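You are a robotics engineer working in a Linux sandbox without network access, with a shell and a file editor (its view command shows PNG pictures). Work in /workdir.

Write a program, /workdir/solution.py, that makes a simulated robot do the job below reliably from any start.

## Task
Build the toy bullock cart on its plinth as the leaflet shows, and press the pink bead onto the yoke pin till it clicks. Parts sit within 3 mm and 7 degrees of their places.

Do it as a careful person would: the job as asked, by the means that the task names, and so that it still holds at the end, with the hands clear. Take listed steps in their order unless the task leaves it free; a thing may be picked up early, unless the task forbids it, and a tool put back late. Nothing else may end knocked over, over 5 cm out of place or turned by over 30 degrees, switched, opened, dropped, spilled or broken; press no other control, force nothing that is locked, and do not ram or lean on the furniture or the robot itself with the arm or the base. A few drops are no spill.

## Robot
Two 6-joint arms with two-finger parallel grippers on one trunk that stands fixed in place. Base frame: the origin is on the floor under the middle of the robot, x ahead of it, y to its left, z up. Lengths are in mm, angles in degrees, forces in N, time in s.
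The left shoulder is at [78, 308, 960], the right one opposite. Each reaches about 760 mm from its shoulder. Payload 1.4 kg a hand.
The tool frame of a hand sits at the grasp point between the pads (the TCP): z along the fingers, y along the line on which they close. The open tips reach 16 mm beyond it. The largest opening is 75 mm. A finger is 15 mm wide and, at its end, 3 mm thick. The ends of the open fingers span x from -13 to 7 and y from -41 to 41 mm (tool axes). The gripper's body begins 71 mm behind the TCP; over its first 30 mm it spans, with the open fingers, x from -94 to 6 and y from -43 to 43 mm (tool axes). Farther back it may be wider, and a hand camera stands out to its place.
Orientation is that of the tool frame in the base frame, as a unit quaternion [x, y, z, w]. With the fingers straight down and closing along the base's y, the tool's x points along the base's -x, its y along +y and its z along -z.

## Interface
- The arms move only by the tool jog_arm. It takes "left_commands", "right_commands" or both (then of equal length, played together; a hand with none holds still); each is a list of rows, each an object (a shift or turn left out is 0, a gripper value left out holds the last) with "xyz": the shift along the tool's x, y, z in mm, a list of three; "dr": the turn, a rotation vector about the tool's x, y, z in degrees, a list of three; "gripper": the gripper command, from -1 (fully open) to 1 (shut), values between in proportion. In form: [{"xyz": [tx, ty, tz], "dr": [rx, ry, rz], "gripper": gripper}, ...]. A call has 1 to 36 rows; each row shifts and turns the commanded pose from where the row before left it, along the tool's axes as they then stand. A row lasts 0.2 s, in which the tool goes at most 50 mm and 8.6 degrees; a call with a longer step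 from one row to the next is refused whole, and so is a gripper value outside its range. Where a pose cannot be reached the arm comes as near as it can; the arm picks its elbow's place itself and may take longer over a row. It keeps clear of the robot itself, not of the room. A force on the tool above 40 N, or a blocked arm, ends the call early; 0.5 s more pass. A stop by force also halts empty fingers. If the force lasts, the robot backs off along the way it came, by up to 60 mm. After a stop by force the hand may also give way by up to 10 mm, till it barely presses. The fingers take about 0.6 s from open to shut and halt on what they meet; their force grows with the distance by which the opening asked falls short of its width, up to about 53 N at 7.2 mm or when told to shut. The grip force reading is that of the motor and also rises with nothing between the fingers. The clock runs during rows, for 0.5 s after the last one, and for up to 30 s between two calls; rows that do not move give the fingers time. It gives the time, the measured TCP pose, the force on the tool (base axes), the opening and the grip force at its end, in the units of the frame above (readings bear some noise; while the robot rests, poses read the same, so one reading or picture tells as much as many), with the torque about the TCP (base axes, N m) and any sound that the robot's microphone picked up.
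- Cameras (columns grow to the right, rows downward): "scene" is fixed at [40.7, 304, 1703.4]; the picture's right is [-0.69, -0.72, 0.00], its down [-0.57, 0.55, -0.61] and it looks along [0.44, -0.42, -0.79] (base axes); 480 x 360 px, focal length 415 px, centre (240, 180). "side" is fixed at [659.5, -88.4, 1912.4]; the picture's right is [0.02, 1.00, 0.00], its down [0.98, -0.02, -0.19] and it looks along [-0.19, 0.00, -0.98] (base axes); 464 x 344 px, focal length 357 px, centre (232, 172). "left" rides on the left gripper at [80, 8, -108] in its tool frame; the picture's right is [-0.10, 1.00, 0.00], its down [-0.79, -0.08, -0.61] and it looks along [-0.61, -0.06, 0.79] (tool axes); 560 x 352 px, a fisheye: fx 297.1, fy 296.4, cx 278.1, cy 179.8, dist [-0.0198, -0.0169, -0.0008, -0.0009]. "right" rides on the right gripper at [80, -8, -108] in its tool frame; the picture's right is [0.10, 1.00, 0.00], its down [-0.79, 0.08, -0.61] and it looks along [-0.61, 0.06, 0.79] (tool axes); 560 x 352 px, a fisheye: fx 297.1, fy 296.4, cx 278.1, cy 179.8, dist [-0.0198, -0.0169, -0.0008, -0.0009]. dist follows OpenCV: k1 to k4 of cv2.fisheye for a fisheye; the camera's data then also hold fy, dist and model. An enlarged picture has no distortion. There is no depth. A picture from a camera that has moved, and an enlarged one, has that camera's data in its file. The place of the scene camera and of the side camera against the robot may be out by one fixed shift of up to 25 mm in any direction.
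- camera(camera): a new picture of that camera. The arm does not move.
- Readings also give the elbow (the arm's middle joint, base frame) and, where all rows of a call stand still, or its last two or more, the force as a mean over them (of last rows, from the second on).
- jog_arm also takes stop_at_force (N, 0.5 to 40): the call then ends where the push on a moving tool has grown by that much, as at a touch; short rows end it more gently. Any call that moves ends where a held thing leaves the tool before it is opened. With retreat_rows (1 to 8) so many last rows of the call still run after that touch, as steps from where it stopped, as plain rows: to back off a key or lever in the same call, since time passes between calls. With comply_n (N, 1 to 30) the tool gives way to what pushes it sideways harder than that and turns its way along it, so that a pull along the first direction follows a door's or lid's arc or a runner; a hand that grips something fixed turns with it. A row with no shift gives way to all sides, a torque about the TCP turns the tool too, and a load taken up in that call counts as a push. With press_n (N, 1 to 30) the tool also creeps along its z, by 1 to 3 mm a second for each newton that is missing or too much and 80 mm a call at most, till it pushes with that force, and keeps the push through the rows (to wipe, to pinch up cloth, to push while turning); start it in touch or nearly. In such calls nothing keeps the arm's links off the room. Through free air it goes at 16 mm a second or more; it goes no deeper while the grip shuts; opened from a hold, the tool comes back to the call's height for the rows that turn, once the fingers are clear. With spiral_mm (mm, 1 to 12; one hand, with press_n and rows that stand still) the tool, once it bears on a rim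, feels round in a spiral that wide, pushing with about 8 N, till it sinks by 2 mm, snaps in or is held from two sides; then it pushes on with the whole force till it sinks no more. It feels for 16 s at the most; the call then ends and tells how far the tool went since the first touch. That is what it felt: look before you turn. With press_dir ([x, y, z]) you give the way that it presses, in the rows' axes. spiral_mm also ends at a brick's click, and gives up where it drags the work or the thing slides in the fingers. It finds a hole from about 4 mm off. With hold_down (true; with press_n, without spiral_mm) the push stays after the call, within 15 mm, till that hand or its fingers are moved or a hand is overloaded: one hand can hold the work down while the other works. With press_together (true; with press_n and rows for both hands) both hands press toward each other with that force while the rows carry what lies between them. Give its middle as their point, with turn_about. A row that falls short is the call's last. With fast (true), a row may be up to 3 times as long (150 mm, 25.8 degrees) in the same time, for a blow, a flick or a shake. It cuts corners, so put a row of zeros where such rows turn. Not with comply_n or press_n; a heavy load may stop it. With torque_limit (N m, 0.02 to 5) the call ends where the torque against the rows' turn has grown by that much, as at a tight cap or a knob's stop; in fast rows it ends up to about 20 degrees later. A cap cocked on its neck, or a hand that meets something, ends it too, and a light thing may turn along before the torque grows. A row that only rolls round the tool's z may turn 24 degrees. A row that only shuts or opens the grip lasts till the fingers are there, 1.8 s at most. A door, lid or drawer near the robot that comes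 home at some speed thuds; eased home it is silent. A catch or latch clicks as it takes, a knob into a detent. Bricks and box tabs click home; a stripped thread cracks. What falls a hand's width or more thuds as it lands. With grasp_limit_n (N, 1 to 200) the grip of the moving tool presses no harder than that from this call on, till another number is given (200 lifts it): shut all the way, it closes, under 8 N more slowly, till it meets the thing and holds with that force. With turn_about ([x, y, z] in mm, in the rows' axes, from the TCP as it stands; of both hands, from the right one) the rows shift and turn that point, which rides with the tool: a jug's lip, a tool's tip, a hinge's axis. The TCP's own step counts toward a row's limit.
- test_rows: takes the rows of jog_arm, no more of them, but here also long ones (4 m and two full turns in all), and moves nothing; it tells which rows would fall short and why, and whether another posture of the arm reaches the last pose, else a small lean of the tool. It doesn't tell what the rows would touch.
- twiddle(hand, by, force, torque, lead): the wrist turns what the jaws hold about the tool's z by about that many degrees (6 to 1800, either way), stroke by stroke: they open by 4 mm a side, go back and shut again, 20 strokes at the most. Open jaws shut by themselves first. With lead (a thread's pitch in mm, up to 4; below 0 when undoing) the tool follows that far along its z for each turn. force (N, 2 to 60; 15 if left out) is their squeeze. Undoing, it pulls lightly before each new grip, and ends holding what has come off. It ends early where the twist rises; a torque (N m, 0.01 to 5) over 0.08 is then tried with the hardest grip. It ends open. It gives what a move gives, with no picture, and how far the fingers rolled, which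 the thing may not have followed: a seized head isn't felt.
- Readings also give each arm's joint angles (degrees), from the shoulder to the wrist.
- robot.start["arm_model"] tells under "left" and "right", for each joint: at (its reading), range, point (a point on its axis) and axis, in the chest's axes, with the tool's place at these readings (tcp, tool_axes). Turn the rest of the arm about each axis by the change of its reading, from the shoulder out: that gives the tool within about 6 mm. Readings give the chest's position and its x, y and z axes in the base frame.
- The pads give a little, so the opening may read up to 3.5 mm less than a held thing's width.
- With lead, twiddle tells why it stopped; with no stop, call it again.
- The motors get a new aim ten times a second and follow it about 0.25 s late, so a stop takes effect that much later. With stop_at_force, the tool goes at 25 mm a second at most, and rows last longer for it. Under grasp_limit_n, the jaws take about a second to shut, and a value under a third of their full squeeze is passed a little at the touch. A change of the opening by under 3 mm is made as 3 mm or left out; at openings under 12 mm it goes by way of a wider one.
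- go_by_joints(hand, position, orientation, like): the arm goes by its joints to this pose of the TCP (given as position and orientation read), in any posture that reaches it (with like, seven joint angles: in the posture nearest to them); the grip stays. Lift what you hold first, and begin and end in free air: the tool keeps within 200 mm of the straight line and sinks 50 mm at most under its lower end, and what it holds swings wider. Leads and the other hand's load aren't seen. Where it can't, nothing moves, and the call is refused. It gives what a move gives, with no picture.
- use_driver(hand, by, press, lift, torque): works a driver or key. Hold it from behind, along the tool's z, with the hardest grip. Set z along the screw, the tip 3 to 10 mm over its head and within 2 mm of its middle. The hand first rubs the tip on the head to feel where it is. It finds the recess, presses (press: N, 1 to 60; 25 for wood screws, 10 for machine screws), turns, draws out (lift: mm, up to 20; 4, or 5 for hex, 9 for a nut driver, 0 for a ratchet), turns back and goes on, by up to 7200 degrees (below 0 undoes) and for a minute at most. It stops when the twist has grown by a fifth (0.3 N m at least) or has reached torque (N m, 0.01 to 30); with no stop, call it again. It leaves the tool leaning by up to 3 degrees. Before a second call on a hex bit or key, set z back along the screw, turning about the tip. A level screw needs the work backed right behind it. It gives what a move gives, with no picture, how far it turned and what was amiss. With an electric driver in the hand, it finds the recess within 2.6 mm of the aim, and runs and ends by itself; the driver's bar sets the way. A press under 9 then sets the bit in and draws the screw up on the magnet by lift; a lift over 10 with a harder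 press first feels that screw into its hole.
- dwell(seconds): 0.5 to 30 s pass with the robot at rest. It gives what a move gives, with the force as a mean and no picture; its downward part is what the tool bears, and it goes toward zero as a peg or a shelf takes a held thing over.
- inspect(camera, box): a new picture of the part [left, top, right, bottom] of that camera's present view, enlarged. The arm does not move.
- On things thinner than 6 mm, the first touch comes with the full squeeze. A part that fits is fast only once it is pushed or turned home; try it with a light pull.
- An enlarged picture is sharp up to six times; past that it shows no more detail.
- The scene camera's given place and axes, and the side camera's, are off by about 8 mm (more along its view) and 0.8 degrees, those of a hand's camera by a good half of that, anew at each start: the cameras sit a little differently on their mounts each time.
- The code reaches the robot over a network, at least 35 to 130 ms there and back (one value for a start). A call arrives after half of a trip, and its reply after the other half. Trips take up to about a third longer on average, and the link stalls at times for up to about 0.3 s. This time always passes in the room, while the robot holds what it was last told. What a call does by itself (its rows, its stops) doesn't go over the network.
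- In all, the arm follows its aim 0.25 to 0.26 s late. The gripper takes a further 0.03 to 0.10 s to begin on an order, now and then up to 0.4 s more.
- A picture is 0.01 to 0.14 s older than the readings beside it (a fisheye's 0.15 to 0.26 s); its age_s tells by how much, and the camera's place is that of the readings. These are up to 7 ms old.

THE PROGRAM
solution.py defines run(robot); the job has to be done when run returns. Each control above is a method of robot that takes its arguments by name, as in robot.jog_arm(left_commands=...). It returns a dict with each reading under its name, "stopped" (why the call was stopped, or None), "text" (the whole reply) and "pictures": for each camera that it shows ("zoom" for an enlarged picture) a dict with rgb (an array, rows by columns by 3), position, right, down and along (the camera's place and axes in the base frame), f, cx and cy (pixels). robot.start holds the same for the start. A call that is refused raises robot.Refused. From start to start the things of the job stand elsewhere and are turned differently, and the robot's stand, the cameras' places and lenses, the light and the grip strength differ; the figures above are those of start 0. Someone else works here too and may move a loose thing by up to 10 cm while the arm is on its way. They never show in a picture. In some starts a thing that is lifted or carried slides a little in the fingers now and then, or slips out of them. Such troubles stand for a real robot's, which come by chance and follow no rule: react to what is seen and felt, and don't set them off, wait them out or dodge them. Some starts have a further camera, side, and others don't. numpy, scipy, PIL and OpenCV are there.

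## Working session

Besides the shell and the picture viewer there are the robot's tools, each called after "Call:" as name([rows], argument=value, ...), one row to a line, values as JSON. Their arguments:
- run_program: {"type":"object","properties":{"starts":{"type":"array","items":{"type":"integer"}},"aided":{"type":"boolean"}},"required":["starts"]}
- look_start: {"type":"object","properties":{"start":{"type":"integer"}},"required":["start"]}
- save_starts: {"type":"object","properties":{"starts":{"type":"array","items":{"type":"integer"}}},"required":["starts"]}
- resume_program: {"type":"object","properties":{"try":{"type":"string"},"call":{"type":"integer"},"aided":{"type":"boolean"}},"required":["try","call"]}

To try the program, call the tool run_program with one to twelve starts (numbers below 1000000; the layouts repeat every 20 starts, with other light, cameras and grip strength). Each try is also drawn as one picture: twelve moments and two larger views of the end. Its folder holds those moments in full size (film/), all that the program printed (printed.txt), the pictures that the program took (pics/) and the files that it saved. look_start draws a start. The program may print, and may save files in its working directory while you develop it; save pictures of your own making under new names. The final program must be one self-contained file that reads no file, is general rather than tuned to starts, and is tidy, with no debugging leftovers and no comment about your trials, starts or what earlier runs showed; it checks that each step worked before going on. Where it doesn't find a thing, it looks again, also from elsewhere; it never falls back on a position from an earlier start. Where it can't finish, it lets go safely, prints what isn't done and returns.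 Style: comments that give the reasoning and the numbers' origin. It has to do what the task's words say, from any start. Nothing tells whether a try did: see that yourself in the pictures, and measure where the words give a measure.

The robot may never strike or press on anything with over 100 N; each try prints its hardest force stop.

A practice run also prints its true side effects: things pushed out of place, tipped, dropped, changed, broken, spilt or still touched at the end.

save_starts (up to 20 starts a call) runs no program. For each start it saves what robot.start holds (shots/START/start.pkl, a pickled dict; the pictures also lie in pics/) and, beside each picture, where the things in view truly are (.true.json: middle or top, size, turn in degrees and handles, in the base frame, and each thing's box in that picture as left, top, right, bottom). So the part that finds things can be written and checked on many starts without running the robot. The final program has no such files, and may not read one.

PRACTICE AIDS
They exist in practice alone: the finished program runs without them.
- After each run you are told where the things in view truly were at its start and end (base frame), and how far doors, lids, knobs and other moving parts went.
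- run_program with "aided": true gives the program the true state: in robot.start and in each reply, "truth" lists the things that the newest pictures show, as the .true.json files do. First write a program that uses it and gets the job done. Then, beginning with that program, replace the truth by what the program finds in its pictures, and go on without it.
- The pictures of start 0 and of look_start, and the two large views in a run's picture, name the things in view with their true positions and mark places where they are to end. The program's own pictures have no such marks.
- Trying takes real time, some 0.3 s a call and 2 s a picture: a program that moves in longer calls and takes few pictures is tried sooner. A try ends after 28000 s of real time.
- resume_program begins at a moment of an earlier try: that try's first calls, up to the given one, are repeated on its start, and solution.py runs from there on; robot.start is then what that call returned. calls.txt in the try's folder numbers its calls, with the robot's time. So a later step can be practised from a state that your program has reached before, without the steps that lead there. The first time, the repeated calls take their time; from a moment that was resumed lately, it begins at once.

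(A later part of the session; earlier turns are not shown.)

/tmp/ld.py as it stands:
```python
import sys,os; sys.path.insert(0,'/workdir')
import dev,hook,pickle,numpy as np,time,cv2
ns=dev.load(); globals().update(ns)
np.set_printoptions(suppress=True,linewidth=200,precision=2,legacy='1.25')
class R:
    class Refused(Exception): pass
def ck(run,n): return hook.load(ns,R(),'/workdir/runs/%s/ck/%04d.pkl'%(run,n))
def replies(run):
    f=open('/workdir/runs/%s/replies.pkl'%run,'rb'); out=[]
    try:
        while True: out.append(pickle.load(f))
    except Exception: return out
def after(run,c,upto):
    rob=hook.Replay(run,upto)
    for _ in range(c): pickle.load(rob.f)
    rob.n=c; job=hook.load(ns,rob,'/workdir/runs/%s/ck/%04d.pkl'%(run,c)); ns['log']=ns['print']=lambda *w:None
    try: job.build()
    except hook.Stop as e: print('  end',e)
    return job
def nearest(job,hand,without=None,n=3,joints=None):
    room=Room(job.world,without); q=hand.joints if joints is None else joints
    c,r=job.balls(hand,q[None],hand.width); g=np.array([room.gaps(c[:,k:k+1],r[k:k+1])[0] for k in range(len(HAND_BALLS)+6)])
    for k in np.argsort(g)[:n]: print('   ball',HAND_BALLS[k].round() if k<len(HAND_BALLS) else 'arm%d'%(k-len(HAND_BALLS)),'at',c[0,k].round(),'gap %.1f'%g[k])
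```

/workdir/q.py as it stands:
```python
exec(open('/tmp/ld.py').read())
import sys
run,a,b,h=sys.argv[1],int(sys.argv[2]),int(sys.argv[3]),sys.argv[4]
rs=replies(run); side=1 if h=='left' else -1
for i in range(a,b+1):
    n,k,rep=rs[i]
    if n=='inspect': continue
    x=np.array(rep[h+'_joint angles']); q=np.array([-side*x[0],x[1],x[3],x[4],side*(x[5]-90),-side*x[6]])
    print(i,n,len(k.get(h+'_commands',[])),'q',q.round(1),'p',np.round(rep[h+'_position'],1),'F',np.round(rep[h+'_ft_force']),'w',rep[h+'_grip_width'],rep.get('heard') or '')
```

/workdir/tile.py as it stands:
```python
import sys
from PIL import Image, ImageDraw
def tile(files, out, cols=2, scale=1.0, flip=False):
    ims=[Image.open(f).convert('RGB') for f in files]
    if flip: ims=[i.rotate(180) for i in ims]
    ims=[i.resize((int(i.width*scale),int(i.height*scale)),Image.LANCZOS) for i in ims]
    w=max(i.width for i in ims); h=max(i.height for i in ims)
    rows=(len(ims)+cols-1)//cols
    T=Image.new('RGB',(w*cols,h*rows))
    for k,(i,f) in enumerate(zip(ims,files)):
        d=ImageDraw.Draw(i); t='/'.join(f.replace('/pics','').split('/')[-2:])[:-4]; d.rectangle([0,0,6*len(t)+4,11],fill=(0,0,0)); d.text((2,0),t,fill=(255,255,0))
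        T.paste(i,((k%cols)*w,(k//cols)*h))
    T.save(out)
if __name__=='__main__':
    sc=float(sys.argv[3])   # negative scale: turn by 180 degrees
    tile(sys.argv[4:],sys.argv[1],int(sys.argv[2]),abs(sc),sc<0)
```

```bash
cd /workdir && python q.py 034_start70 872 976 right | cut -c1-200
```

```text
872 jog_arm 5 q [ 14.3  48.1  78.1  36.9  -7.1 103.4] p [ 568.6 -147.5  809. ] F [-7. -3.  1.] w 27.0 
874 jog_arm 9 q [ 13.4  53.7  75.2  32.1  -7.2 103.2] p [ 590.5 -151.   781.8] F [-8. -1.  4.] w 27.0 
876 jog_arm 4 q [ 13.5  53.7  75.2  31.6  -7.4 103.2] p [ 592.3 -150.9  782.1] F [-4. -1.  3.] w 27.0 
877 jog_arm 4 q [ 13.6  53.7  75.2  31.5  -7.5 102.9] p [ 592.2 -150.2  781.9] F [-6. -1.  4.] w 27.0 
878 jog_arm 4 q [ 13.6  53.6  75.2  31.4  -7.4 102.9] p [ 592.4 -149.5  783. ] F [ 2.  1. -2.] w 27.0 
879 jog_arm 4 q [ 13.6  53.7  75.2  31.5  -7.6 102.9] p [ 592.2 -150.   782.3] F [-2. -1.  2.] w 26.7 
880 jog_arm 3 q [ 13.6  53.6  75.3  31.5  -8.3 102.6] p [ 592.1 -152.   782.3] F [-2. -0.  3.] w 26.7 
881 jog_arm 3 q [ 13.6  53.6  75.2  31.5  -8.3 102.5] p [ 592.5 -152.7  782.5] F [-1. -1.  2.] w 26.7 
882 jog_arm 3 q [ 13.6  53.6  75.2  31.5  -8.3 102. ] p [ 592.4 -152.5  782.6] F [ 2. -1.  2.] w 26.7 
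883 jog_arm 4 q [ 13.5  53.6  75.2  31.5  -8.3 101.8] p [ 592.3 -152.8  782.5] F [-1. -1.  1.] w 26.7 
884 jog_arm 3 q [ 13.5  53.6  75.2  31.5  -8.3 101.8] p [ 592.2 -152.8  782.5] F [-1.  1.  1.] w 26.7 
885 jog_arm 3 q [ 13.5  53.6  75.2  31.7  -8.3 101.7] p [ 591.7 -153.   782.3] F [-1. -0.  1.] w 26.7 
886 jog_arm 3 q [ 13.5  53.6  75.1  31.6  -8.2 100.4] p [ 591.3 -152.8  782.3] F [-4. -1.  2.] w 26.7 
887 jog_arm 3 q [13.5 53.6 75.1 31.4 -8.1 98.8] p [ 591.2 -152.2  782.5] F [1. 0. 2.] w 26.7 
888 jog_arm 4 q [13.5 53.7 75.1 31.4 -8.  98.8] p [ 590.9 -152.6  781.7] F [-3. -0.  5.] w 26.7 
889 jog_arm 3 q [13.5 53.7 75.1 31.4 -8.  98.8] p [ 590.8 -152.5  781.3] F [-5. -2.  8.] w 26.7 
890 jog_arm 7 q [13.5 53.9 74.9 31.6 -8.  98.8] p [ 590.6 -152.2  781.1] F [-6. -2.  9.] w 26.7 
892 jog_arm 4 q [13.6 53.8 74.8 31.7 -8.  98.8] p [ 590.7 -151.3  782. ] F [-2. -1.  3.] w 26.7 
893 jog_arm 3 q [13.6 53.8 74.7 31.8 -8.  98.7] p [ 590.8 -151.2  781.9] F [-4. -2.  4.] w 26.7 
894 jog_arm 4 q [13.6 53.7 74.7 31.8 -8.  98.7] p [ 591.2 -151.3  783. ] F [ 3.  1. -0.] w 26.7 
895 jog_arm 4 q [13.6 53.8 74.7 31.6 -8.1 97.4] p [ 590.7 -151.4  782.5] F [-0.  0.  2.] w 26.7 
896 jog_arm 4 q [13.6 53.9 74.7 31.6 -8.1 97.4] p [ 590.5 -151.1  781.4] F [-5. -1.  7.] w 26.7 
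897 jog_arm 3 q [13.6 53.9 74.6 31.6 -8.1 97.3] p [ 590.5 -151.2  781.1] F [-7. -3. 10.] w 26.7 
898 jog_arm 7 q [13.6 54.2 74.2 32.  -8.1 97.2] p [ 590.5 -151.   780.9] F [-8. -3. 11.] w 26.7 
900 jog_arm 4 q [13.6 54.1 74.1 32.2 -8.1 97.1] p [ 591.1 -151.4  782. ] F [-6. -2.  3.] w 26.7 
901 jog_arm 3 q [13.6 54.1 74.1 32.1 -8.1 97. ] p [ 591.1 -151.4  781.9] F [-2.  0.  6.] w 26.7 
902 jog_arm 4 q [13.6 54.  74.  32.1 -8.1 97. ] p [ 591.6 -151.4  783. ] F [ 1. -0.  1.] w 26.7 
903 jog_arm 4 q [13.6 54.1 74.  31.8 -8.1 94.8] p [ 591.4 -151.3  782.4] F [-3. -0.  3.] w 26.7 
904 jog_arm 3 q [13.7 54.1 74.  31.5 -8.1 93.2] p [ 591.  -150.6  782.3] F [-2. -1.  2.] w 26.7 
905 jog_arm 3 q [13.7 54.1 74.  31.2 -8.3 91.2] p [ 590.8 -150.4  782.4] F [-3. -1.  3.] w 26.7 
906 jog_arm 3 q [13.7 54.1 73.9 31.  -8.4 89.6] p [ 590.9 -150.5  782.3] F [-3. -1.  4.] w 26.7 
907 jog_arm 3 q [13.8 54.1 73.9 30.6 -8.4 87.7] p [ 590.9 -150.4  782.4] F [-2.  0.  3.] w 26.7 
908 jog_arm 3 q [13.9 54.1 74.  30.2 -8.6 85.5] p [ 590.7 -149.7  782.7] F [1. 1. 3.] w 26.7 
909 jog_arm 3 q [14.1 54.1 73.9 29.9 -8.8 83.5] p [ 590.5 -148.5  782.6] F [-2.  0.  3.] w 26.7 
910 jog_arm 3 q [14.2 54.1 73.9 29.5 -9.2 81.2] p [ 590.5 -148.9  782.7] F [2. 1. 2.] w 26.7 
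911 jog_arm 4 q [14.3 54.1 73.9 29.1 -9.4 78.6] p [ 590.3 -148.3  782.6] F [-1.  1.  4.] w 26.7 
912 jog_arm 4 q [14.4 54.2 73.9 29.1 -9.4 78.6] p [ 590.  -148.4  781.6] F [-4. -1.  7.] w 26.7 
913 jog_arm 3 q [14.4 54.2 73.9 29.1 -9.4 78.6] p [ 589.9 -148.2  781.2] F [-5. -2. 10.] w 26.7 
914 jog_arm 7 q [14.4 54.3 73.7 29.3 -9.5 78.5] p [ 589.9 -148.3  780.9] F [-8. -2. 12.] w 26.7 
916 jog_arm 4 q [ 14.6  54.2  73.6  29.3 -10.2  78.4] p [ 590.3 -148.3  781.9] F [-3. -1.  8.] w 26.7 
917 jog_arm 4 q [ 14.8  54.3  73.5  29.2 -11.   78.4] p [ 591.5 -149.   781.8] F [-3.  1.  6.] w 26.7 
918 jog_arm 3 q [ 14.8  54.3  73.5  28.3 -11.1  78.5] p [ 595.4 -147.8  784. ] F [1. 1. 4.] w 35.7 
919 jog_arm 7 q [ 15.6  48.3  80.   32.1 -13.6  79. ] p [ 561.3 -156.9  796.3] F [ 7.  1. -2.] w 35.7 
920 jog_arm 0 q [ 15.6  48.3  80.1  32.1 -13.6  79. ] p [ 560.6 -157.1  796.1] F [ 6.  1. -1.] w 35.7 
922 jog_arm 4 q [ 16.8  39.3  86.8  36.6 -16.9  91.3] p [ 535.2 -162.9  834. ] F [ 5.  1. -2.] w 74.7 
924 jog_arm 5 q [ 19.8  54.6  67.4  49.2 -21.9 113.5] p [ 566.2 -144.2  795.8] F [-6. -3.  0.] w 27.3 
926 jog_arm 8 q [ 18.6  56.8  67.9  41.5 -21.8 111.3] p [ 589.  -147.6  781.7] F [-9. -1.  8.] w 27.3 
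928 jog_arm 4 q [ 18.8  56.9  68.   40.7 -22.8 111.3] p [ 591.4 -147.2  781.6] F [-2.  1.  4.] w 27.3 
929 jog_arm 4 q [ 18.9  57.   68.   39.8 -23.8 111.2] p [ 595.2 -148.2  782.1] F [-2.  0.  4.] w 27.3 
930 jog_arm 4 q [ 18.9  56.9  68.   39.7 -23.8 111.2] p [ 595.2 -147.9  783.1] F [3. 2. 1.] w 27.3 
931 jog_arm 4 q [ 18.9  57.   68.   39.8 -23.9 111.2] p [ 595.2 -148.3  782.5] F [-6. -1.  2.] w 27.3 
932 jog_arm 3 q [ 18.9  57.   68.   39.5 -24.  109.3] p [ 595.3 -148.1  782.5] F [-5. -0.  3.] w 27.3 
933 jog_arm 3 q [ 19.   57.   68.   39.1 -24.6 107.4] p [ 595.2 -148.8  782.6] F [-2.  0.  3.] w 27.3 
934 jog_arm 4 q [ 19.   57.   68.   39.2 -24.8 107.1] p [ 595.1 -149.8  782.4] F [-3. -1.  3.] w 27.3 
935 jog_arm 4 q [ 19.   57.   68.   38.9 -25.  105.5] p [ 595.1 -149.7  782.3] F [-4. -2.  3.] w 27.3 
936 jog_arm 3 q [ 19.   57.   68.   38.6 -25.  103.6] p [ 595.1 -149.4  782.3] F [-1.  0.  2.] w 27.3 
937 jog_arm 3 q [ 19.   57.   68.1  38.2 -25.1 101.8] p [ 594.9 -148.9  782.4] F [2. 1. 4.] w 27.3 
938 jog_arm 3 q [ 19.   57.   68.   37.9 -25.1 100. ] p [ 594.9 -148.6  782.2] F [-4. -1.  2.] w 27.3 
939 jog_arm 3 q [ 19.1  57.   68.1  37.5 -25.1  97.5] p [ 594.6 -148.1  782.1] F [1. 2. 2.] w 27.3 
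940 jog_arm 4 q [ 19.   57.1  68.1  37.5 -25.1  97.5] p [ 594.2 -148.6  781. ] F [-4.  0.  8.] w 27.3 
941 jog_arm 3 q [ 19.   57.1  68.   37.5 -25.2  97.5] p [ 594.2 -148.8  780.6] F [-5.  0.  9.] w 27.3 
942 jog_arm 7 q [ 19.1  57.3  67.7  37.8 -25.2  97.5] p [ 594.5 -148.8  780.4] F [-9. -1. 12.] w 27.3 
944 jog_arm 4 q [ 19.3  57.4  67.5  38.  -25.9  97.8] p [ 594.7 -148.4  781.6] F [-4. -1.  6.] w 27.3 
945 jog_arm 3 q [ 19.4  57.4  67.5  38.  -26.6  98.1] p [ 595.1 -149.3  781.3] F [-3.  0.  6.] w 27.3 
946 jog_arm 4 q [ 19.4  57.3  67.5  38.  -26.6  98.2] p [ 595.4 -148.8  782.6] F [1. 1. 1.] w 27.3 
947 jog_arm 4 q [ 19.4  57.4  67.5  38.  -26.6  98.1] p [ 595.1 -149.4  781.6] F [-2.  0.  4.] w 27.3 
948 jog_arm 3 q [ 19.4  57.4  67.5  38.1 -26.7  98.1] p [ 595.  -149.5  781.6] F [-0.  0.  4.] w 27.3 
949 jog_arm 3 q [ 19.4  57.3  67.6  37.6 -26.7  95.7] p [ 594.8 -149.4  781.5] F [3. 3. 5.] w 27.3 
950 jog_arm 4 q [ 19.4  57.3  67.6  37.2 -26.7  93.2] p [ 594.7 -149.4  781.4] F [2. 3. 4.] w 27.3 
951 jog_arm 3 q [ 19.4  57.4  67.6  36.8 -26.7  91.1] p [ 594.5 -149.5  781.2] F [0. 1. 4.] w 27.3 
952 jog_arm 3 q [ 19.4  57.4  67.6  36.5 -26.7  88.7] p [ 594.2 -149.6  781. ] F [0. 2. 4.] w 27.3 
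953 jog_arm 3 q [ 19.3  57.7  67.9  37.4 -27.1  86.7] p [ 586.8 -154.6  774.7] F [1. 1. 2.] w 27.3 
954 jog_arm 3 q [ 19.   57.7  68.1  37.4 -26.9  86.7] p [ 586.9 -157.   774. ] F [1. 1. 1.] w 27.3 
955 jog_arm 4 q [ 18.9  57.7  68.3  37.2 -26.7  86.5] p [ 586.6 -156.9  773.5] F [3. 2. 2.] w 27.3 
956 jog_arm 4 q [ 18.9  57.8  68.3  37.2 -26.8  86.5] p [ 586.1 -157.3  772.5] F [-4. -0.  5.] w 27.3 
958 jog_arm 4 q [ 18.9  57.7  68.3  37.1 -26.7  86.5] p [ 586.5 -157.   773.3] F [2. 3. 4.] w 27.3 
959 jog_arm 4 q [ 18.9  57.5  68.7  36.6 -26.7  86.4] p [ 586.6 -156.9  773.2] F [2. 2. 5.] w 27.3 
960 jog_arm 3 q [ 18.9  57.5  68.6  36.7 -26.8  86.5] p [ 586.8 -156.8  773.7] F [-2.  0. -0.] w 27.3 
961 jog_arm 4 q [ 18.8  57.5  68.6  36.6 -26.2  86.4] p [ 587.  -156.   773.4] F [-2.  1.  2.] w 27.3 
962 jog_arm 4 q [ 18.7  57.5  68.6  36.6 -25.5  86.4] p [ 587.2 -155.6  773.6] F [2. 1. 1.] w 27.3 
963 jog_arm 3 q [ 18.6  57.5  68.2  36.6 -24.5  86.4] p [ 588.3 -152.2  775.1] F [2. 1. 1.] w 27.3 
964 jog_arm 4 q [ 18.6  57.5  68.2  36.6 -24.5  86.4] p [ 588.4 -152.3  775.2] F [ 2.  1. -1.] w 27.3 
965 jog_arm 3 q [ 18.6  57.4  68.2  36.6 -24.5  86.4] p [ 588.4 -152.3  775.3] F [ 2.  0. -0.] w 27.3 
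966 jog_arm 3 q [ 18.6  57.4  68.3  36.6 -24.5  86.4] p [ 588.5 -152.4  775.6] F [5. 2. 0.] w 27.3 
967 jog_arm 3 q [ 18.6  57.3  68.3  36.6 -24.5  86.4] p [ 588.8 -152.6  776.2] F [4. 3. 0.] w 27.3 
968 jog_arm 3 q [ 18.6  57.1  68.3  36.6 -24.5  86.4] p [ 589.4 -152.4  778.4] F [ 5.  2. -1.] w 27.3 
969 jog_arm 3 q [ 18.6  56.1  68.3  36.6 -24.5  86.4] p [ 592.5 -151.7  787.2] F [-2.  0.  1.] w 27.3 
970 jog_arm 6 q [ 18.6  57.6  68.2  36.7 -24.5  86.4] p [ 587.9 -153.5  773.2] F [-5. -1.  4.] w 27.3 
971 jog_arm 2 q [ 18.6  57.7  68.2  36.7 -24.5  86.4] p [ 587.9 -153.5  773.1] F [-5. -1.  4.] w 27.3 
973 jog_arm 4 q [ 18.6  57.6  68.2  36.2 -24.5  86.4] p [ 589.8 -152.6  774. ] F [-1. -1.  1.] w 27.3 
974 jog_arm 3 q [ 18.5  57.6  68.1  36.1 -24.6  86.3] p [ 591.6 -153.4  775.3] F [-1. -0.  1.] w 10.8 
975 jog_arm 6 q [ 18.5  55.5  65.3  42.2 -24.7  86.3] p [ 588.1 -154.1  802. ] F [ 1. -0. -2.] w 10.8 
```

```bash
cd /workdir && ls runs/034_start70/o | sed -n 1,400p | tr '\n' ' ' | tail -c 900; python tile.py v/t.png 3 0.9 runs/034_start70/o/0873*.jpg runs/034_start70/o/0875*.jpg runs/034_start70/o/0891*.jpg runs/034_start70/o/0927*.jpg runs/034_start70/o/0943*.jpg runs/034_start70/o/0972*.jpg
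```

```text
0736.jpg 0737.jpg 0739.jpg 0741.jpg 0748.jpg 0750.jpg 0753.jpg 0754.jpg 0757.jpg 0758.jpg 0766.jpg 0767.jpg 0769.jpg 0772.jpg 0773.jpg 0783.jpg 0784.jpg 0787.jpg 0788.jpg 0790.jpg 0791.jpg 0794.jpg 0795.jpg 0798.jpg 0800.jpg 0802.jpg 0808.jpg 0810.jpg 0813.jpg 0814.jpg 0816.jpg 0821.jpg 0822.jpg 0824.jpg 0825.jpg 0828.jpg 0829.jpg 0831.jpg 0833.jpg 0842.jpg 0850.jpg 0861.jpg 0867.jpg 0869.jpg 0871.jpg 0873.jpg 0875.jpg 0891.jpg 0899.jpg 0915.jpg 0921.jpg 0923.jpg 0925.jpg 0927.jpg 0943.jpg 0957.jpg 0972.jpg 0976.jpg 0979.jpg 0981.jpg 0985.jpg 0988.jpg 0990.jpg 0994.jpg 0998.jpg 1000.jpg 1002.jpg 1004.jpg 1006.jpg 1013.jpg 1015.jpg 1019.jpg 1020.jpg 1030.jpg 1031.jpg 1036.jpg 1037.jpg 1042.jpg 1043.jpg 1045.jpg 1046.jpg 1049.jpg 1050.jpg 1052.jpg 1054.jpg 1060.jpg 1062.jpg 1065.jpg 1066.jpg 1070.jpg 1071.jpg 1075.jpg 1076.jpg 1079.jpg 1080.jpg 1083.jpg 1085.jpg 1093.jpg 1095.jpg 1097.jpg 
```

View /workdir/v/t.png

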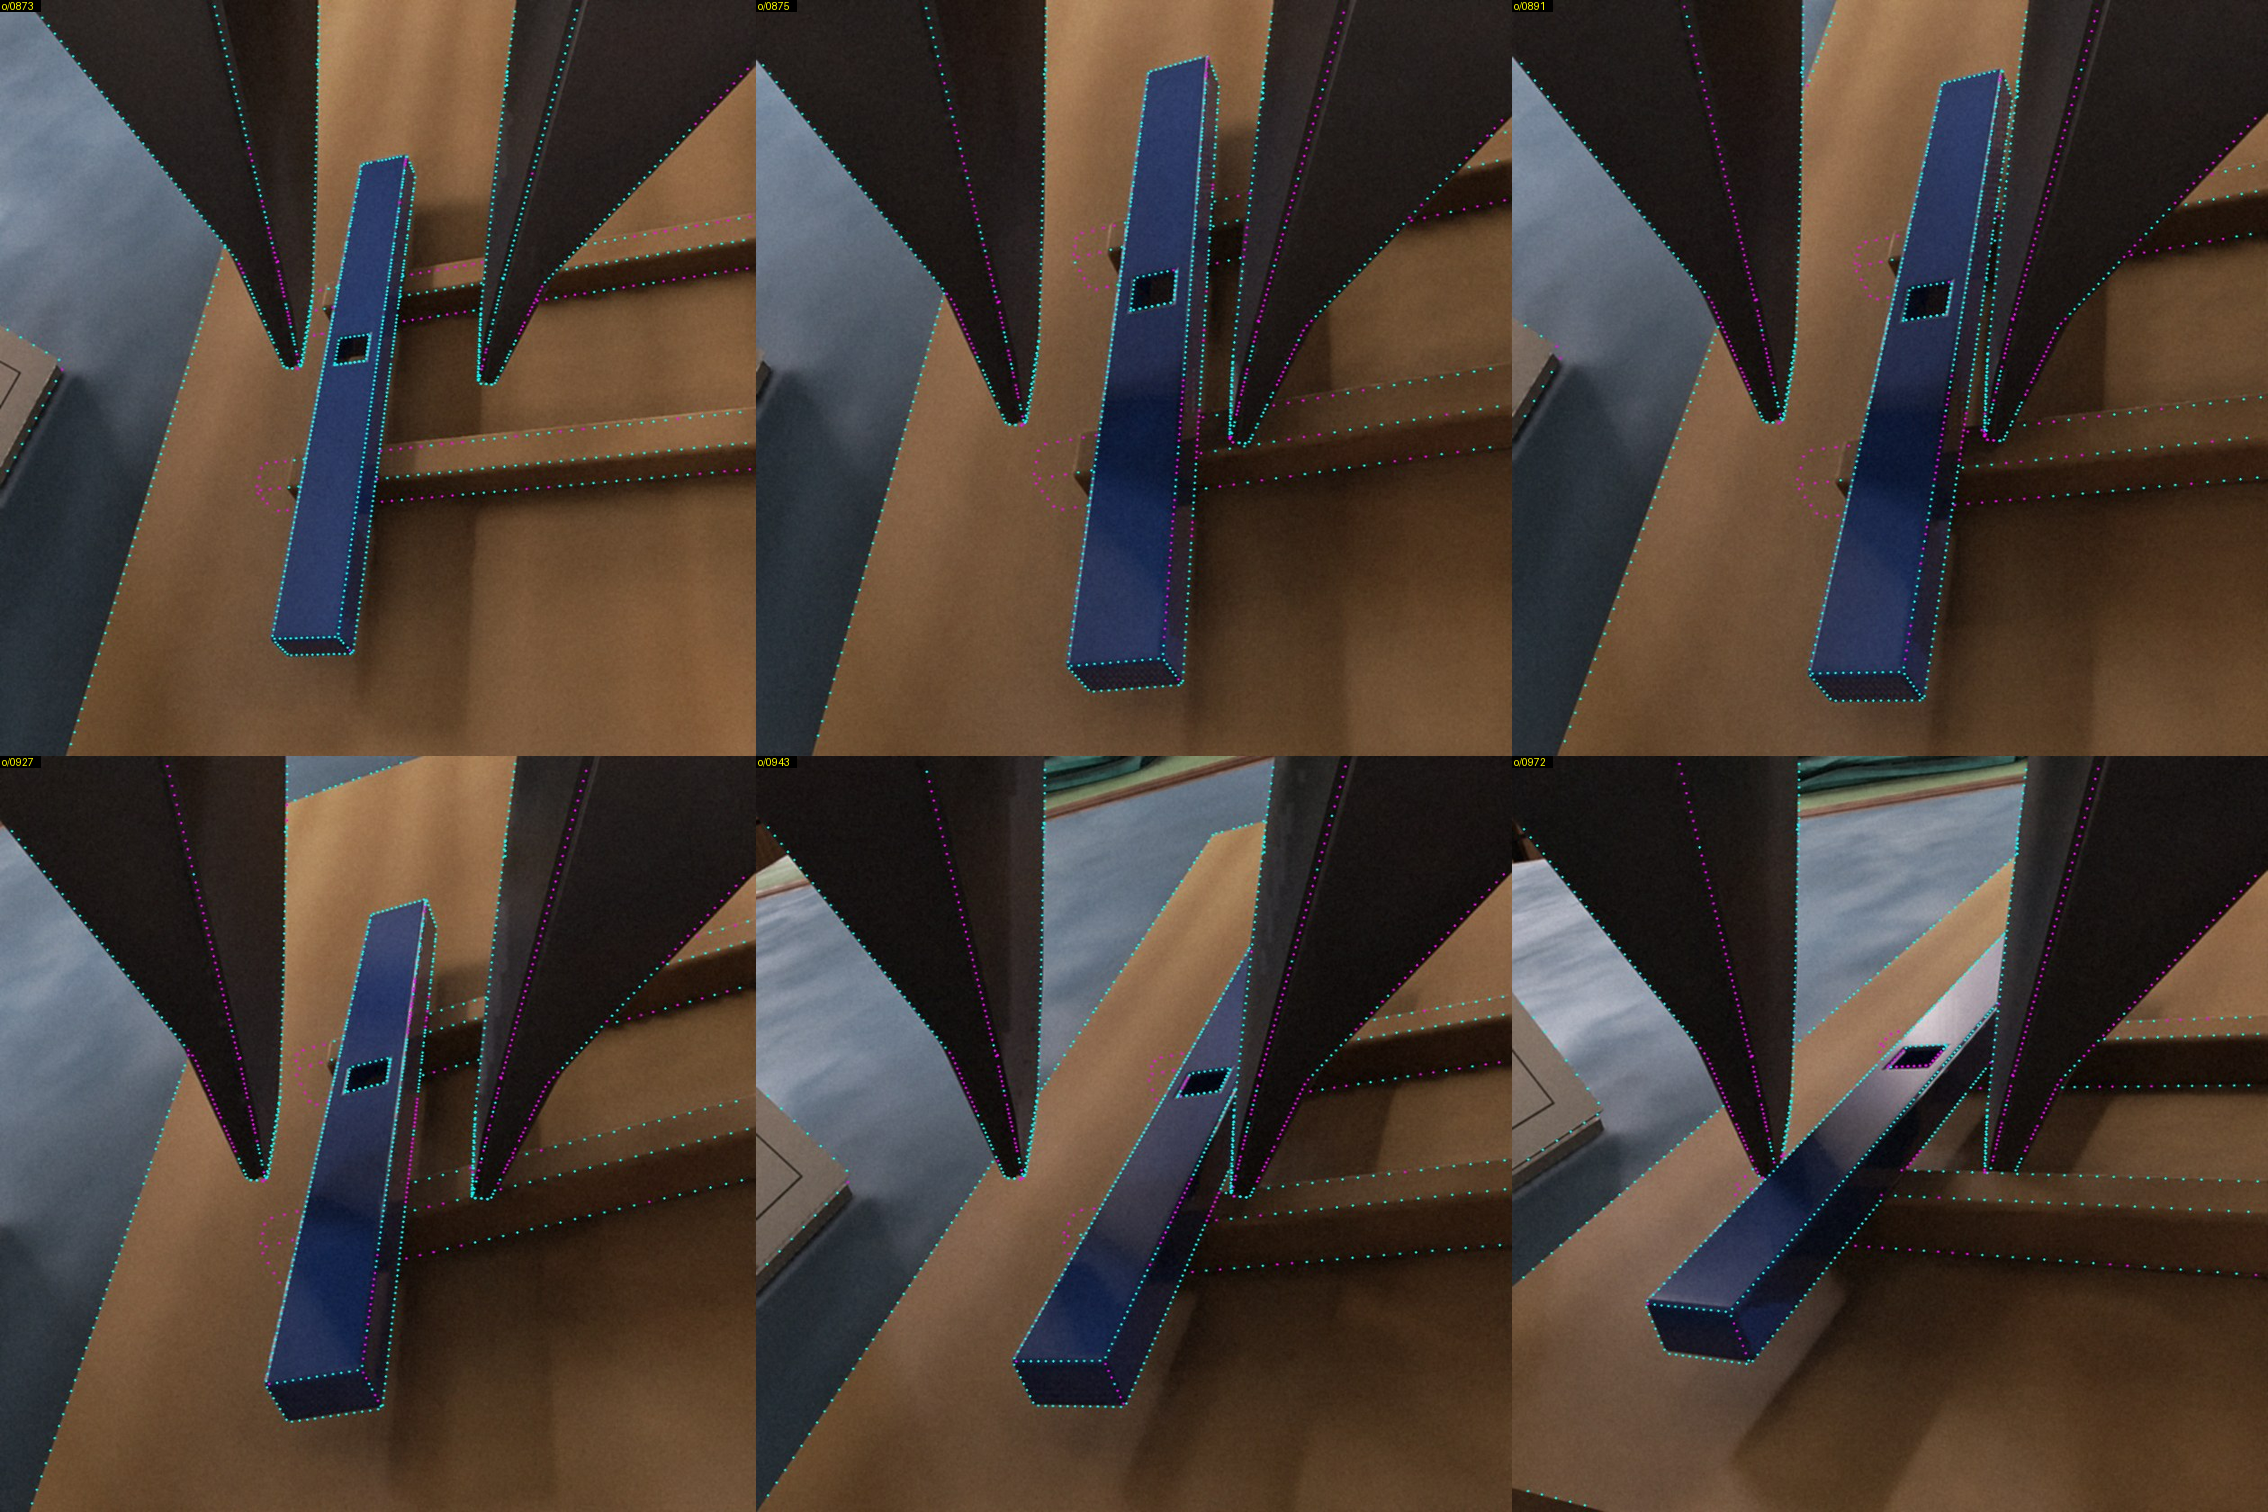

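```bash
cd /workdir && cat src/g_plan.py
```

```text
# ---------------------------------------------------------------- planning grasps and ways

class Grasps:
    """All ways to hold a kind of part: tool poses in its frame (grasps, symmetric copies), widths and costs."""

    def __init__(self, kind, pinches):
        points, found = kind.shape.points, []
        for point, closing, cost in pinches:
            for side in (1, -1)[:1 if kind.round else 2]:
                across = along(side * np.array(closing), point) @ turn(X, 90 * DEG)
                x, y, z = carry(inverse(across), points).T
                spans = abs(y[np.hypot(x, z) < (7 if cost >= BY_EDGES else 4)])
                width = 2 * spans[spans < max(15, spans.min() + 3)].max()
                near = points[abs(y) > width / 2 - 0.5]
                by_ends = kind.round and not np.any([point[:2], closing[:2]])      # then the copies go all round
                for angle, depth in itertools.product(range(0, 360, 360 if by_ends else 12), (3, 8, 11.5, 13.5)):
                    tool = across @ turn(Y, angle * DEG) @ shift(0, 0, -depth)
                    if self.clears_palm(carry(inverse(tool), points[::5])) and self.fits(carry(inverse(tool), near), width):
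                        found.append((tool, width, cost + 0.8 * (depth / 11.5) ** 6, depth, cost >= BY_EDGES))
        tools, self.widths, self.costs, self.depths, self.by_edges = map(np.array, zip(*found))
        self.tools = kind.copies @ tools[:, None]

    @staticmethod
    def clears_palm(points):
        """The block between the fingers begins 61 mm behind the TCP."""
        x, y, z = points.T
        return np.all(z > np.where((abs(x + 44) < 60) & (abs(y) < 55), -50, -62))

    @staticmethod
    def fits(points, width):
        """Whether fingers that close to that width meet the part nowhere but at the pinch."""
        x, y, z = points.T
        back, front, inner, outer = finger_spans(z)
        gap = abs(y) - width / 2
        return not np.any((z < 17.5) & (x > back - 1.5) & (x < front + 1.5) & (gap > inner + 0.7) & (gap < outer + 8))


def cover_hand():
    """Balls (x, y, z, radius, finger) that cover the hand, with margins that grow away from the fingertips."""
    balls, z = [], 14.0
    while z > -70:
        back, front, _, outer = finger_spans(z)
        radius = max(2, 0.5 * outer)
        balls += [(x, side * (outer - radius), z, radius + 0.5 + 0.05 * (16 - z), side) for side in (1, -1)
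                  for x in np.linspace(back + radius, front - radius, int((front - back) / radius / 1.9) + 1)]
        z -= 1.7 * radius
    balls += [(x, y, -83, 19, 0) for x in (-84, -57, -30, -3) for y in (-39, -13, 13, 39)]
    balls += [(-44, 0, z, 38, 0) for z in (-110, -135)] + [(-44, 0, -166, 54, 0)]
    balls += [(x, 0, -119, 17, 0) for x in (10, 32, 54)] + [(x, y, -114, 21, 0) for x in (72, 84) for y in (-6, 6)]
    return np.array(balls)


HAND_BALLS = cover_hand()
OUTERMOST = np.array([(x, y, -83, 19) for x in (-84, -3) for y in (-39, 39)] + [(-44, 0, -166, 54), (84, 0, -114, 25)])
CHEST_FRONT, CHEST_TOP = 180, 1005      # 10 mm beyond where the robot holds a hand back by itself (found with test_rows)
SHOULDER, LIMB_RADIUS = (75, 305, 975), 55
BACK_OFF = 45       # how far from a grasp the open hand waits


def hand_balls(tools, openings):
    return carry(tools, HAND_BALLS[:, :3] + np.asarray(openings)[..., None, None] / 2 * HAND_BALLS[:, 4:] * Y)


def forearm_balls(side, joints):
    elbow, wrist = (pose[:, None, :3, 3] for pose in link_poses(side, joints)[1:3])
    return wrist + np.linspace(0, 1, 6)[:, None] * (elbow - wrist)


def arm_balls(side, joints, openings):
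    """Centres and radii of the balls of the hand and the forearm, in each of these postures."""
    return (np.hstack([hand_balls(link_poses(side, joints)[-1], openings), forearm_balls(side, joints)]),
            np.r_[HAND_BALLS[:, 3], np.full(6, LIMB_RADIUS)])


def body_gaps(centres, radii):
    """How far each set of balls stays from the robot's chest and shoulders."""
    x, y, z = np.moveaxis(centres, -1, 0)
    shoulder = np.sqrt((x - SHOULDER[0]) ** 2 + (abs(y) - SHOULDER[1]) ** 2 + (z - SHOULDER[2]) ** 2) - LIMB_RADIUS
    return (np.minimum(np.maximum(x - CHEST_FRONT, z - CHEST_TOP), shoulder) - radii).min(-1)


class Room:
    """Tells how far an arm stays from the things on the table, from the table and from the robot's chest."""

    FAR = 30

    def __init__(self, world, without=None):
        things = [thing for thing in world.scenery if isinstance(thing, Thing) and thing is not without]
        self.world, self.without = world, without
        self.points = np.vstack([np.zeros((1, 3))] + [carry(thing.pose(), thing.shape.points) for thing in things])
        # The larger a ball, the thinner the cloud of points that will do for it.
        self.trees = [cKDTree(self.points[np.unique(self.points // size @ (1, 1e4, 1e8), return_index=True)[1]], balanced_tree=False)
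                      for size in (1, 3, 8)]

    def gaps(self, centres, radii, far=FAR):
        heights = centres[..., 2] - self.world.ground(centres, (self.without, self.world.bed))
        gaps, classes = np.minimum((heights - radii).min(1, initial=far), body_gaps(centres, radii)), np.digitize(radii, (8, 25))
        for size in np.unique(classes)[::-1]:
            these, clear = classes == size, gaps > -5
            distances = self.trees[size].query(centres[clear][:, these], distance_upper_bound=radii[these].max() + far)[0]
            gaps[clear] = np.minimum(gaps[clear], (distances - radii[these]).min(1))
        return gaps

    def arm_gaps(self, hand, joints, openings):
        return self.gaps(*arm_balls(hand.side, joints, openings))

    def crowding(self, tools, openings, lift, graze=1.5, exact=True):
        """The cost of tight room for the hand at each of these poses: the open hand comes or goes along its z, the part
        along the lift. The arm is soft, so it may graze things by a little. If not exact, only the ground counts."""
        centres, radii = hand_balls(tools, openings), HAND_BALLS[:, 3]
        back, costs = -BACK_OFF * tools[:, None, :3, 2], np.zeros(len(tools))
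        for move, weight, few in ((0 * back, 4, 1), (0.3 * back, 1, 3), (back, 1, 5), (0 * back + lift, 1, 3))[:4 if exact else 1]:
            keep, these = np.isfinite(costs), (radii > 10) | (np.arange(len(radii)) % few == 0)
            moved = centres[keep][:, these] + move[keep]
            gaps = self.gaps(moved, radii[these], 8) if exact else (moved[..., 2] - self.world.ground(moved) - radii[these]).min(1, initial=8)
            costs[keep] += np.where(gaps > -graze, weight * (np.exp(-gaps / 3) - np.exp(-8 / 3)), np.inf)
        return costs

    def costs(self, hands, tools, openings, station, **options):
        """The cost, by hand and pose, of taking or leaving a part with the tool at these poses."""
        costs = np.array([awkwardness(hand, tools, station.lift(), station.upright) for hand in hands])
        for hand, own in zip(hands, costs):
            these = np.flatnonzero(np.isfinite(own))
            balls = np.hstack([forearm_balls(hand.side, hand.joints_for(tools[these] @ shift(-back * Z))) for back in (0, BACK_OFF)])
            gaps = self.gaps(balls[:, :9], np.full(9, LIMB_RADIUS), 25)
            own[these] += np.where(gaps > 3, 10 * (1 - gaps / 25) ** 2, np.inf)
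        these = np.isfinite(costs).any(0)
        costs[:, these] += self.crowding(tools[these], openings[these], station.lift(), **options)
        return costs


def awkwardness(hand, tools, lift, upright):
    """The cost of the tool's lean, and of the arm's postures as it comes to each of these poses and leaves it.
    Beyond 55 degrees of lean, one finger lies over the part, and the arm's sag makes it drag there."""
    lifts, costs = np.broadcast_to(lift, tools.shape[:-2] + (3,)), hand.strain(hand.joints_for(tools))
    these = np.isfinite(costs) & (tools[..., 2, 2] < 0.1)
    tools, costs[~these] = tools[these], np.inf
    ends = np.array([tools @ shift(-BACK_OFF * Z), shift(lifts[these]) @ tools])
    ends = hand.strain(hand.joints_for(ends)) + 8 * np.maximum(1 - body_gaps(carry(ends, OUTERMOST[:, :3]), OUTERMOST[:, 3]) / 18, 0) ** 2
    lean = angle_between(tools[:, :3, 2], -Z) / DEG
    costs[these] = np.maximum(costs[these], ends.max(0)) + upright * (lean / 45) ** 2 + (np.maximum(lean - 55, 0) / 6) ** 2
    return costs


def outside_cart(points):
    """How far points (in the plinth's frame) lie outside the plinth and the lanes along which the wheels come."""
    flat = points[..., :2]
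    return np.minimum((abs(flat) - PLINTH_HALF).max(-1), (abs(flat - (BED_X, 0)) - (22, 105)).max(-1))


class Station:
    """A pose in which a part rests: on the ground (no base), or fitted to a base along its own z, that deep.
    The tips are the points of the part that go in first; unless given, the end of a peg. Once in, it may have to
    follow the lane of another station. Upright tells how much it matters that the tool is."""

    def __init__(self, base, local, depth=0.0, tips=None, play=0.4, lane=None, upright=1):
        self.base, self.local, self.depth, self.play, self.lane, self.upright = base, local, depth, play, lane, upright
        self.tips = np.array([-depth * Z] if tips is None else tips, float)

    def pose(self):
        return self.local if self.base is None else self.base.pose() @ self.local

    def way_out(self):
        return Z if self.base is None else self.pose()[:3, 2]

    def mouths(self):
        """Where the tips are as they first touch."""
        return carry(self.pose(), self.tips + self.depth * Z)

    def lift(self):
        return (self.depth + 22) * self.way_out()

    def copy_for(self, part):
        """The symmetric copy of this pose that the part is nearest to."""
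        poses = inverse(self.pose() @ part.kind.copies) @ part.pose()
        return part.kind.copies[np.argmax(np.trace(poses, axis1=1, axis2=2))]

    def misfit(self, part):
        """The part's pose relative to its place."""
        return inverse(self.pose()) @ part.pose() @ inverse(self.copy_for(part))

    def miss(self, part):
        """Where its tips are, from their places and along the station's axes."""
        return carry(self.misfit(part), self.tips) - self.tips

    def aside(self, part):
        return np.linalg.norm(self.miss(part)[:, :2], axis=1).max()

    def tilt(self, part):
        misfit = self.misfit(part)
        return angle_between(misfit[:3, 2], Z) if part.kind.round else np.linalg.norm(rotvec(misfit))

    def holds(self, part):
        """Whether the part sits here, with some margin to the 3 mm and 7 degrees that are allowed."""
        if part.name == 'bead':     # loose, it sits only 2 mm higher
            return not part.must_click
        return abs(self.miss(part)[:, 2]).max() < 2.3 and self.aside(part) < 2.2 + self.play and self.tilt(part) < 6 * DEG

    def engages(self, part):
        """Whether the part has at least begun to go in."""
        heights = self.miss(part)[:, 2]
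        return np.all((heights > -4) & (heights < self.depth - 3)) and self.aside(part) < 2.6 + self.play and self.tilt(part) < 14 * DEG

    def local_for(self, part, height):
        """The pose on the base in which the part is in here, that high and turned about its axis as it is."""
        misfit = self.misfit(part)
        return self.local @ shift(height * Z) @ turn(Z, np.arctan2(misfit[1, 0], misfit[0, 0])) @ self.copy_for(part)

    def assume(self, part, height, doubt):
        """Takes the part to be in here, that high give or take the doubt."""
        local, axis = self.local_for(part, height), abs(self.local[:3, 2])
        tilt = min(2.5, 150 * self.play / part.shape.reach)
        part.put(self.base, local, tilt + axis * (4 if part.kind.round else 0.5), self.play + axis * (doubt - self.play))


class Route:
    """The cheapest way to bring a part to one of its goals, if need be by putting it down and taking it anew."""

    REGRASP = 7

    def __init__(self, world, hands, part, goals, spare, makeshift=False):
        self.world, self.hands, self.part, self.goals, self.spare = world, hands, part, goals, spare
        self.room, self.pivot = Room(world, part), None       # the point of the tool about which a part pinched aslant rolls
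        if makeshift not in part.kind.grasps:
            part.kind.grasps[makeshift] = Grasps(part.kind, part.kind.makeshifts if makeshift else part.kind.pinches)
        self.fair_cost = self.REGRASP + 2       # below this, no way by another place is sought
        if goals is None:       # anywhere out of the way
            spots, self.fair_cost = self.spots(part.kind.steady_turns), 30
            self.goals = goals = [spots[int(step * len(spots))] for step in steps(min(len(spots), 24), 1)]
            if not goals:
                raise Trouble(f'there is no room to put the {part.name} down')
        self.grasps, self.stations = part.kind.grasps[makeshift], list(goals)
        self.tables, self.exact = [self.table(goal, True).min(-1) for goal in goals], set(range(len(goals)))

    def opening(self, width, station=None):
        """Fingers that leave a fitted part open less than those that come for a loose one."""
        return np.clip(width + (5 if station in self.goals and station.depth else self.spare), 13, OPEN)

    def table(self, station, exact):
        """Costs by hand, grasp and symmetric copy."""
        tools, shape = (station.pose() @ self.grasps.tools).reshape(-1, 4, 4), self.grasps.tools.shape[:2]
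        openings = self.opening(np.repeat(self.grasps.widths, shape[1]), station)
        return self.room.costs(self.hands, tools, openings, station, exact=exact).reshape(2, *shape) + self.grasps.costs[:, None] / 2

    def spots(self, turns):
        """Free, level places within easy reach, with the part turned in these ways; and the free holes made for it."""
        world, shape, cell = self.world, self.part.shape, 5
        if self.part.large:
            return [Station(None, pose) for pose in world.plinth_stops]
        grid = np.stack(np.meshgrid(np.arange(150, 800, cell), np.arange(-750, 750, cell), 0.0, indexing='ij'), -1)[:, :, 0]
        grid[..., 2] = levels = world.ground(grid)
        clear = world.on_table(grid, (22, 45)) & (levels == cv2.erode(levels, None))
        for pose in world.plinth.pose(), world.plinth_place:
            clear &= outside_cart(carry(inverse(pose), grid)) > 8

        def cells(points):
            return tuple(np.moveaxis(np.clip(np.round((points - grid[0, 0])[..., :2] / cell), 0, np.array(levels.shape) - 1), -1, 0).astype(int))

        points = self.room.trees[1].data
        clear[cells(points[points[:, 2] > levels[cells(points)] + 3])] = False
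        room = cell * cv2.distanceTransform(np.uint8(clear), cv2.DIST_L2, 5)
        places, turns = grid[::2, ::2][room[::2, ::2] > 8], turns @ shift(-shape.middle)
        handy = abs(np.hypot(places[:, 0] - 60, abs(places[:, 1]) - 300) - 420)
        places, handy = places[handy < 200], handy[handy < 200]
        outlines = carry(turns, shape.points[(steps(40, 1) * len(shape.points)).astype(int)])
        free = np.array([room[cells(places[:, None] + outline)].min(1) for outline in outlines])
        worth = np.where(free.max(0) > 8, np.minimum(free, 50).mean(0) - 0.2 * handy, -np.inf)
        stations = [Station(tray, pose, -shape.points[:, 2].min()) for tray, pose in self.part.homes
                    if self.part not in world.racked
                    and self.room.trees[0].query(carry(tray.pose() @ pose, 20 * Z))[0] > 14]
        for side in (1, 1, 1, -1, -1, -1, -1, 0, 0):        # some for each hand, some between them
            here = np.where(side * places[:, 1] > 0 if side else abs(places[:, 1]) < 220, worth, -np.inf)
            if here.max(initial=-np.inf) > -np.inf:
                best = here.argmax()
                worth[np.linalg.norm(places - places[best], axis=1) < 70] = -np.inf
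                stations += [Station(None, pose) for pose in world.settle(shape, shift(places[best]) @ turns[free[:, best] > 8])]
        return stations

    def best(self, first_costs):
        """The number of the best next station and the whole cost, given what it costs to get to each station."""
        totals = first_costs(True)
        if totals[:len(self.goals)].min() < self.fair_cost:
            return totals[:len(self.goals)].argmin(), totals[:len(self.goals)].min()
        if len(self.stations) == len(self.goals):
            self.stations += self.spots(self.part.kind.steady_turns)
            self.tables += [self.table(station, False).min(-1) for station in self.stations[len(self.goals):]]
        while True:
            tables = np.array(self.tables)
            to_go = np.where(np.arange(len(tables)) < len(self.goals), 0, np.inf)
            for _ in range(3):
                holding = (tables + to_go[:, None, None]).min(0)
                to_go = np.minimum(to_go, (tables + holding).min((1, 2)) + self.REGRASP)
            totals = first_costs(False) + to_go
            chain = [totals.argmin()]
            while chain[-1] >= len(self.goals) and len(chain) < 4:
                chain.append(np.argmin((tables[chain[-1]] + tables).min((1, 2)) + to_go + np.isin(range(len(tables)), chain) * 99))
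            if self.exact.issuperset(chain) or totals.min() == np.inf:
                return chain[0], totals.min()
            for number in set(chain) - self.exact:
                self.tables[number] = self.table(self.stations[number], True).min(-1)
                self.exact.add(number)

    def pick(self, station):
        """How tight the room is, the hand, the grasp's width and its tool pose (in the part's frame) to take the part.
        A grasp that has been used before has evidently not done the job, so others are preferred."""
        table = np.where(self.part.kind.alike, self.table(station, True), np.inf)
        for hand, grasp in self.part.grips:
            changes = inverse(grasp) @ self.grasps.tools
            distances = np.linalg.norm(changes[..., :3, 3], axis=-1) / 12 + np.linalg.norm(changes[..., :3, :3] - np.eye(3), axis=(2, 3))
            table[self.hands.index(hand)] += 3 * np.exp(-distances.min(1, keepdims=True) / 0.6)
        number, cost = self.best(lambda _: (table.min(-1) + np.array(self.tables)).min((1, 2)))
        if cost == np.inf:
            return None
        hand, grasp, copy = np.unravel_index(np.argmin(table + self.tables[number][..., None]), table.shape)
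        self.cost, self.next = cost, self.stations[number]  # DEV
        self.pivot = self.grasps.depths[grasp] * Z if self.grasps.by_edges[grasp] else None
        width, tool = self.grasps.widths[grasp], self.grasps.tools[grasp, copy]
        tightness = self.room.crowding(station.pose() @ tool[None], self.opening(width[None], station), station.lift())[0]
        return tightness, self.hands[hand], width, tool

    def put(self, hand):
        """The next station for the part as it really sits in the hand, and the symmetric copy to go for."""
        tools, known, self.room = self.part.kind.copies @ inverse(self.part.local), {}, Room(self.world, self.part)

        def costs(number):
            station, exact = self.stations[number], number in self.exact
            if (number, exact) not in known:
                openings = np.full(len(tools), self.opening(hand.width + 1, station))
                known[number, exact] = self.room.costs([hand], station.pose() @ tools, openings, station, graze=4, exact=exact)[0]
            return known[number, exact]

        number, cost = self.best(lambda _: np.array([costs(number).min() for number in range(len(self.stations))]))
        if cost < np.inf:
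            return self.stations[number], self.part.kind.copies[costs(number).argmin()]
        # It is held so awkwardly that it can only be let go just above a free place, however it may then fall.
        for station in self.spots(turn(Z, np.arange(-60, 61, 30) * DEG) @ frame(self.part.pose()[:3, :3])):
            for height in (0, 6, 14) * (not station.depth):
                tool = shift(height * Z) @ station.pose() @ inverse(self.part.local)
                if self.room.costs([hand], tool[None], np.array([hand.width + 8]), station, graze=4)[0, 0] < np.inf:
                    return Station(None, shift(height * Z) @ station.pose()), np.eye(4)
        raise Trouble(f'there is no place for the {self.part.name} as it is held')
```

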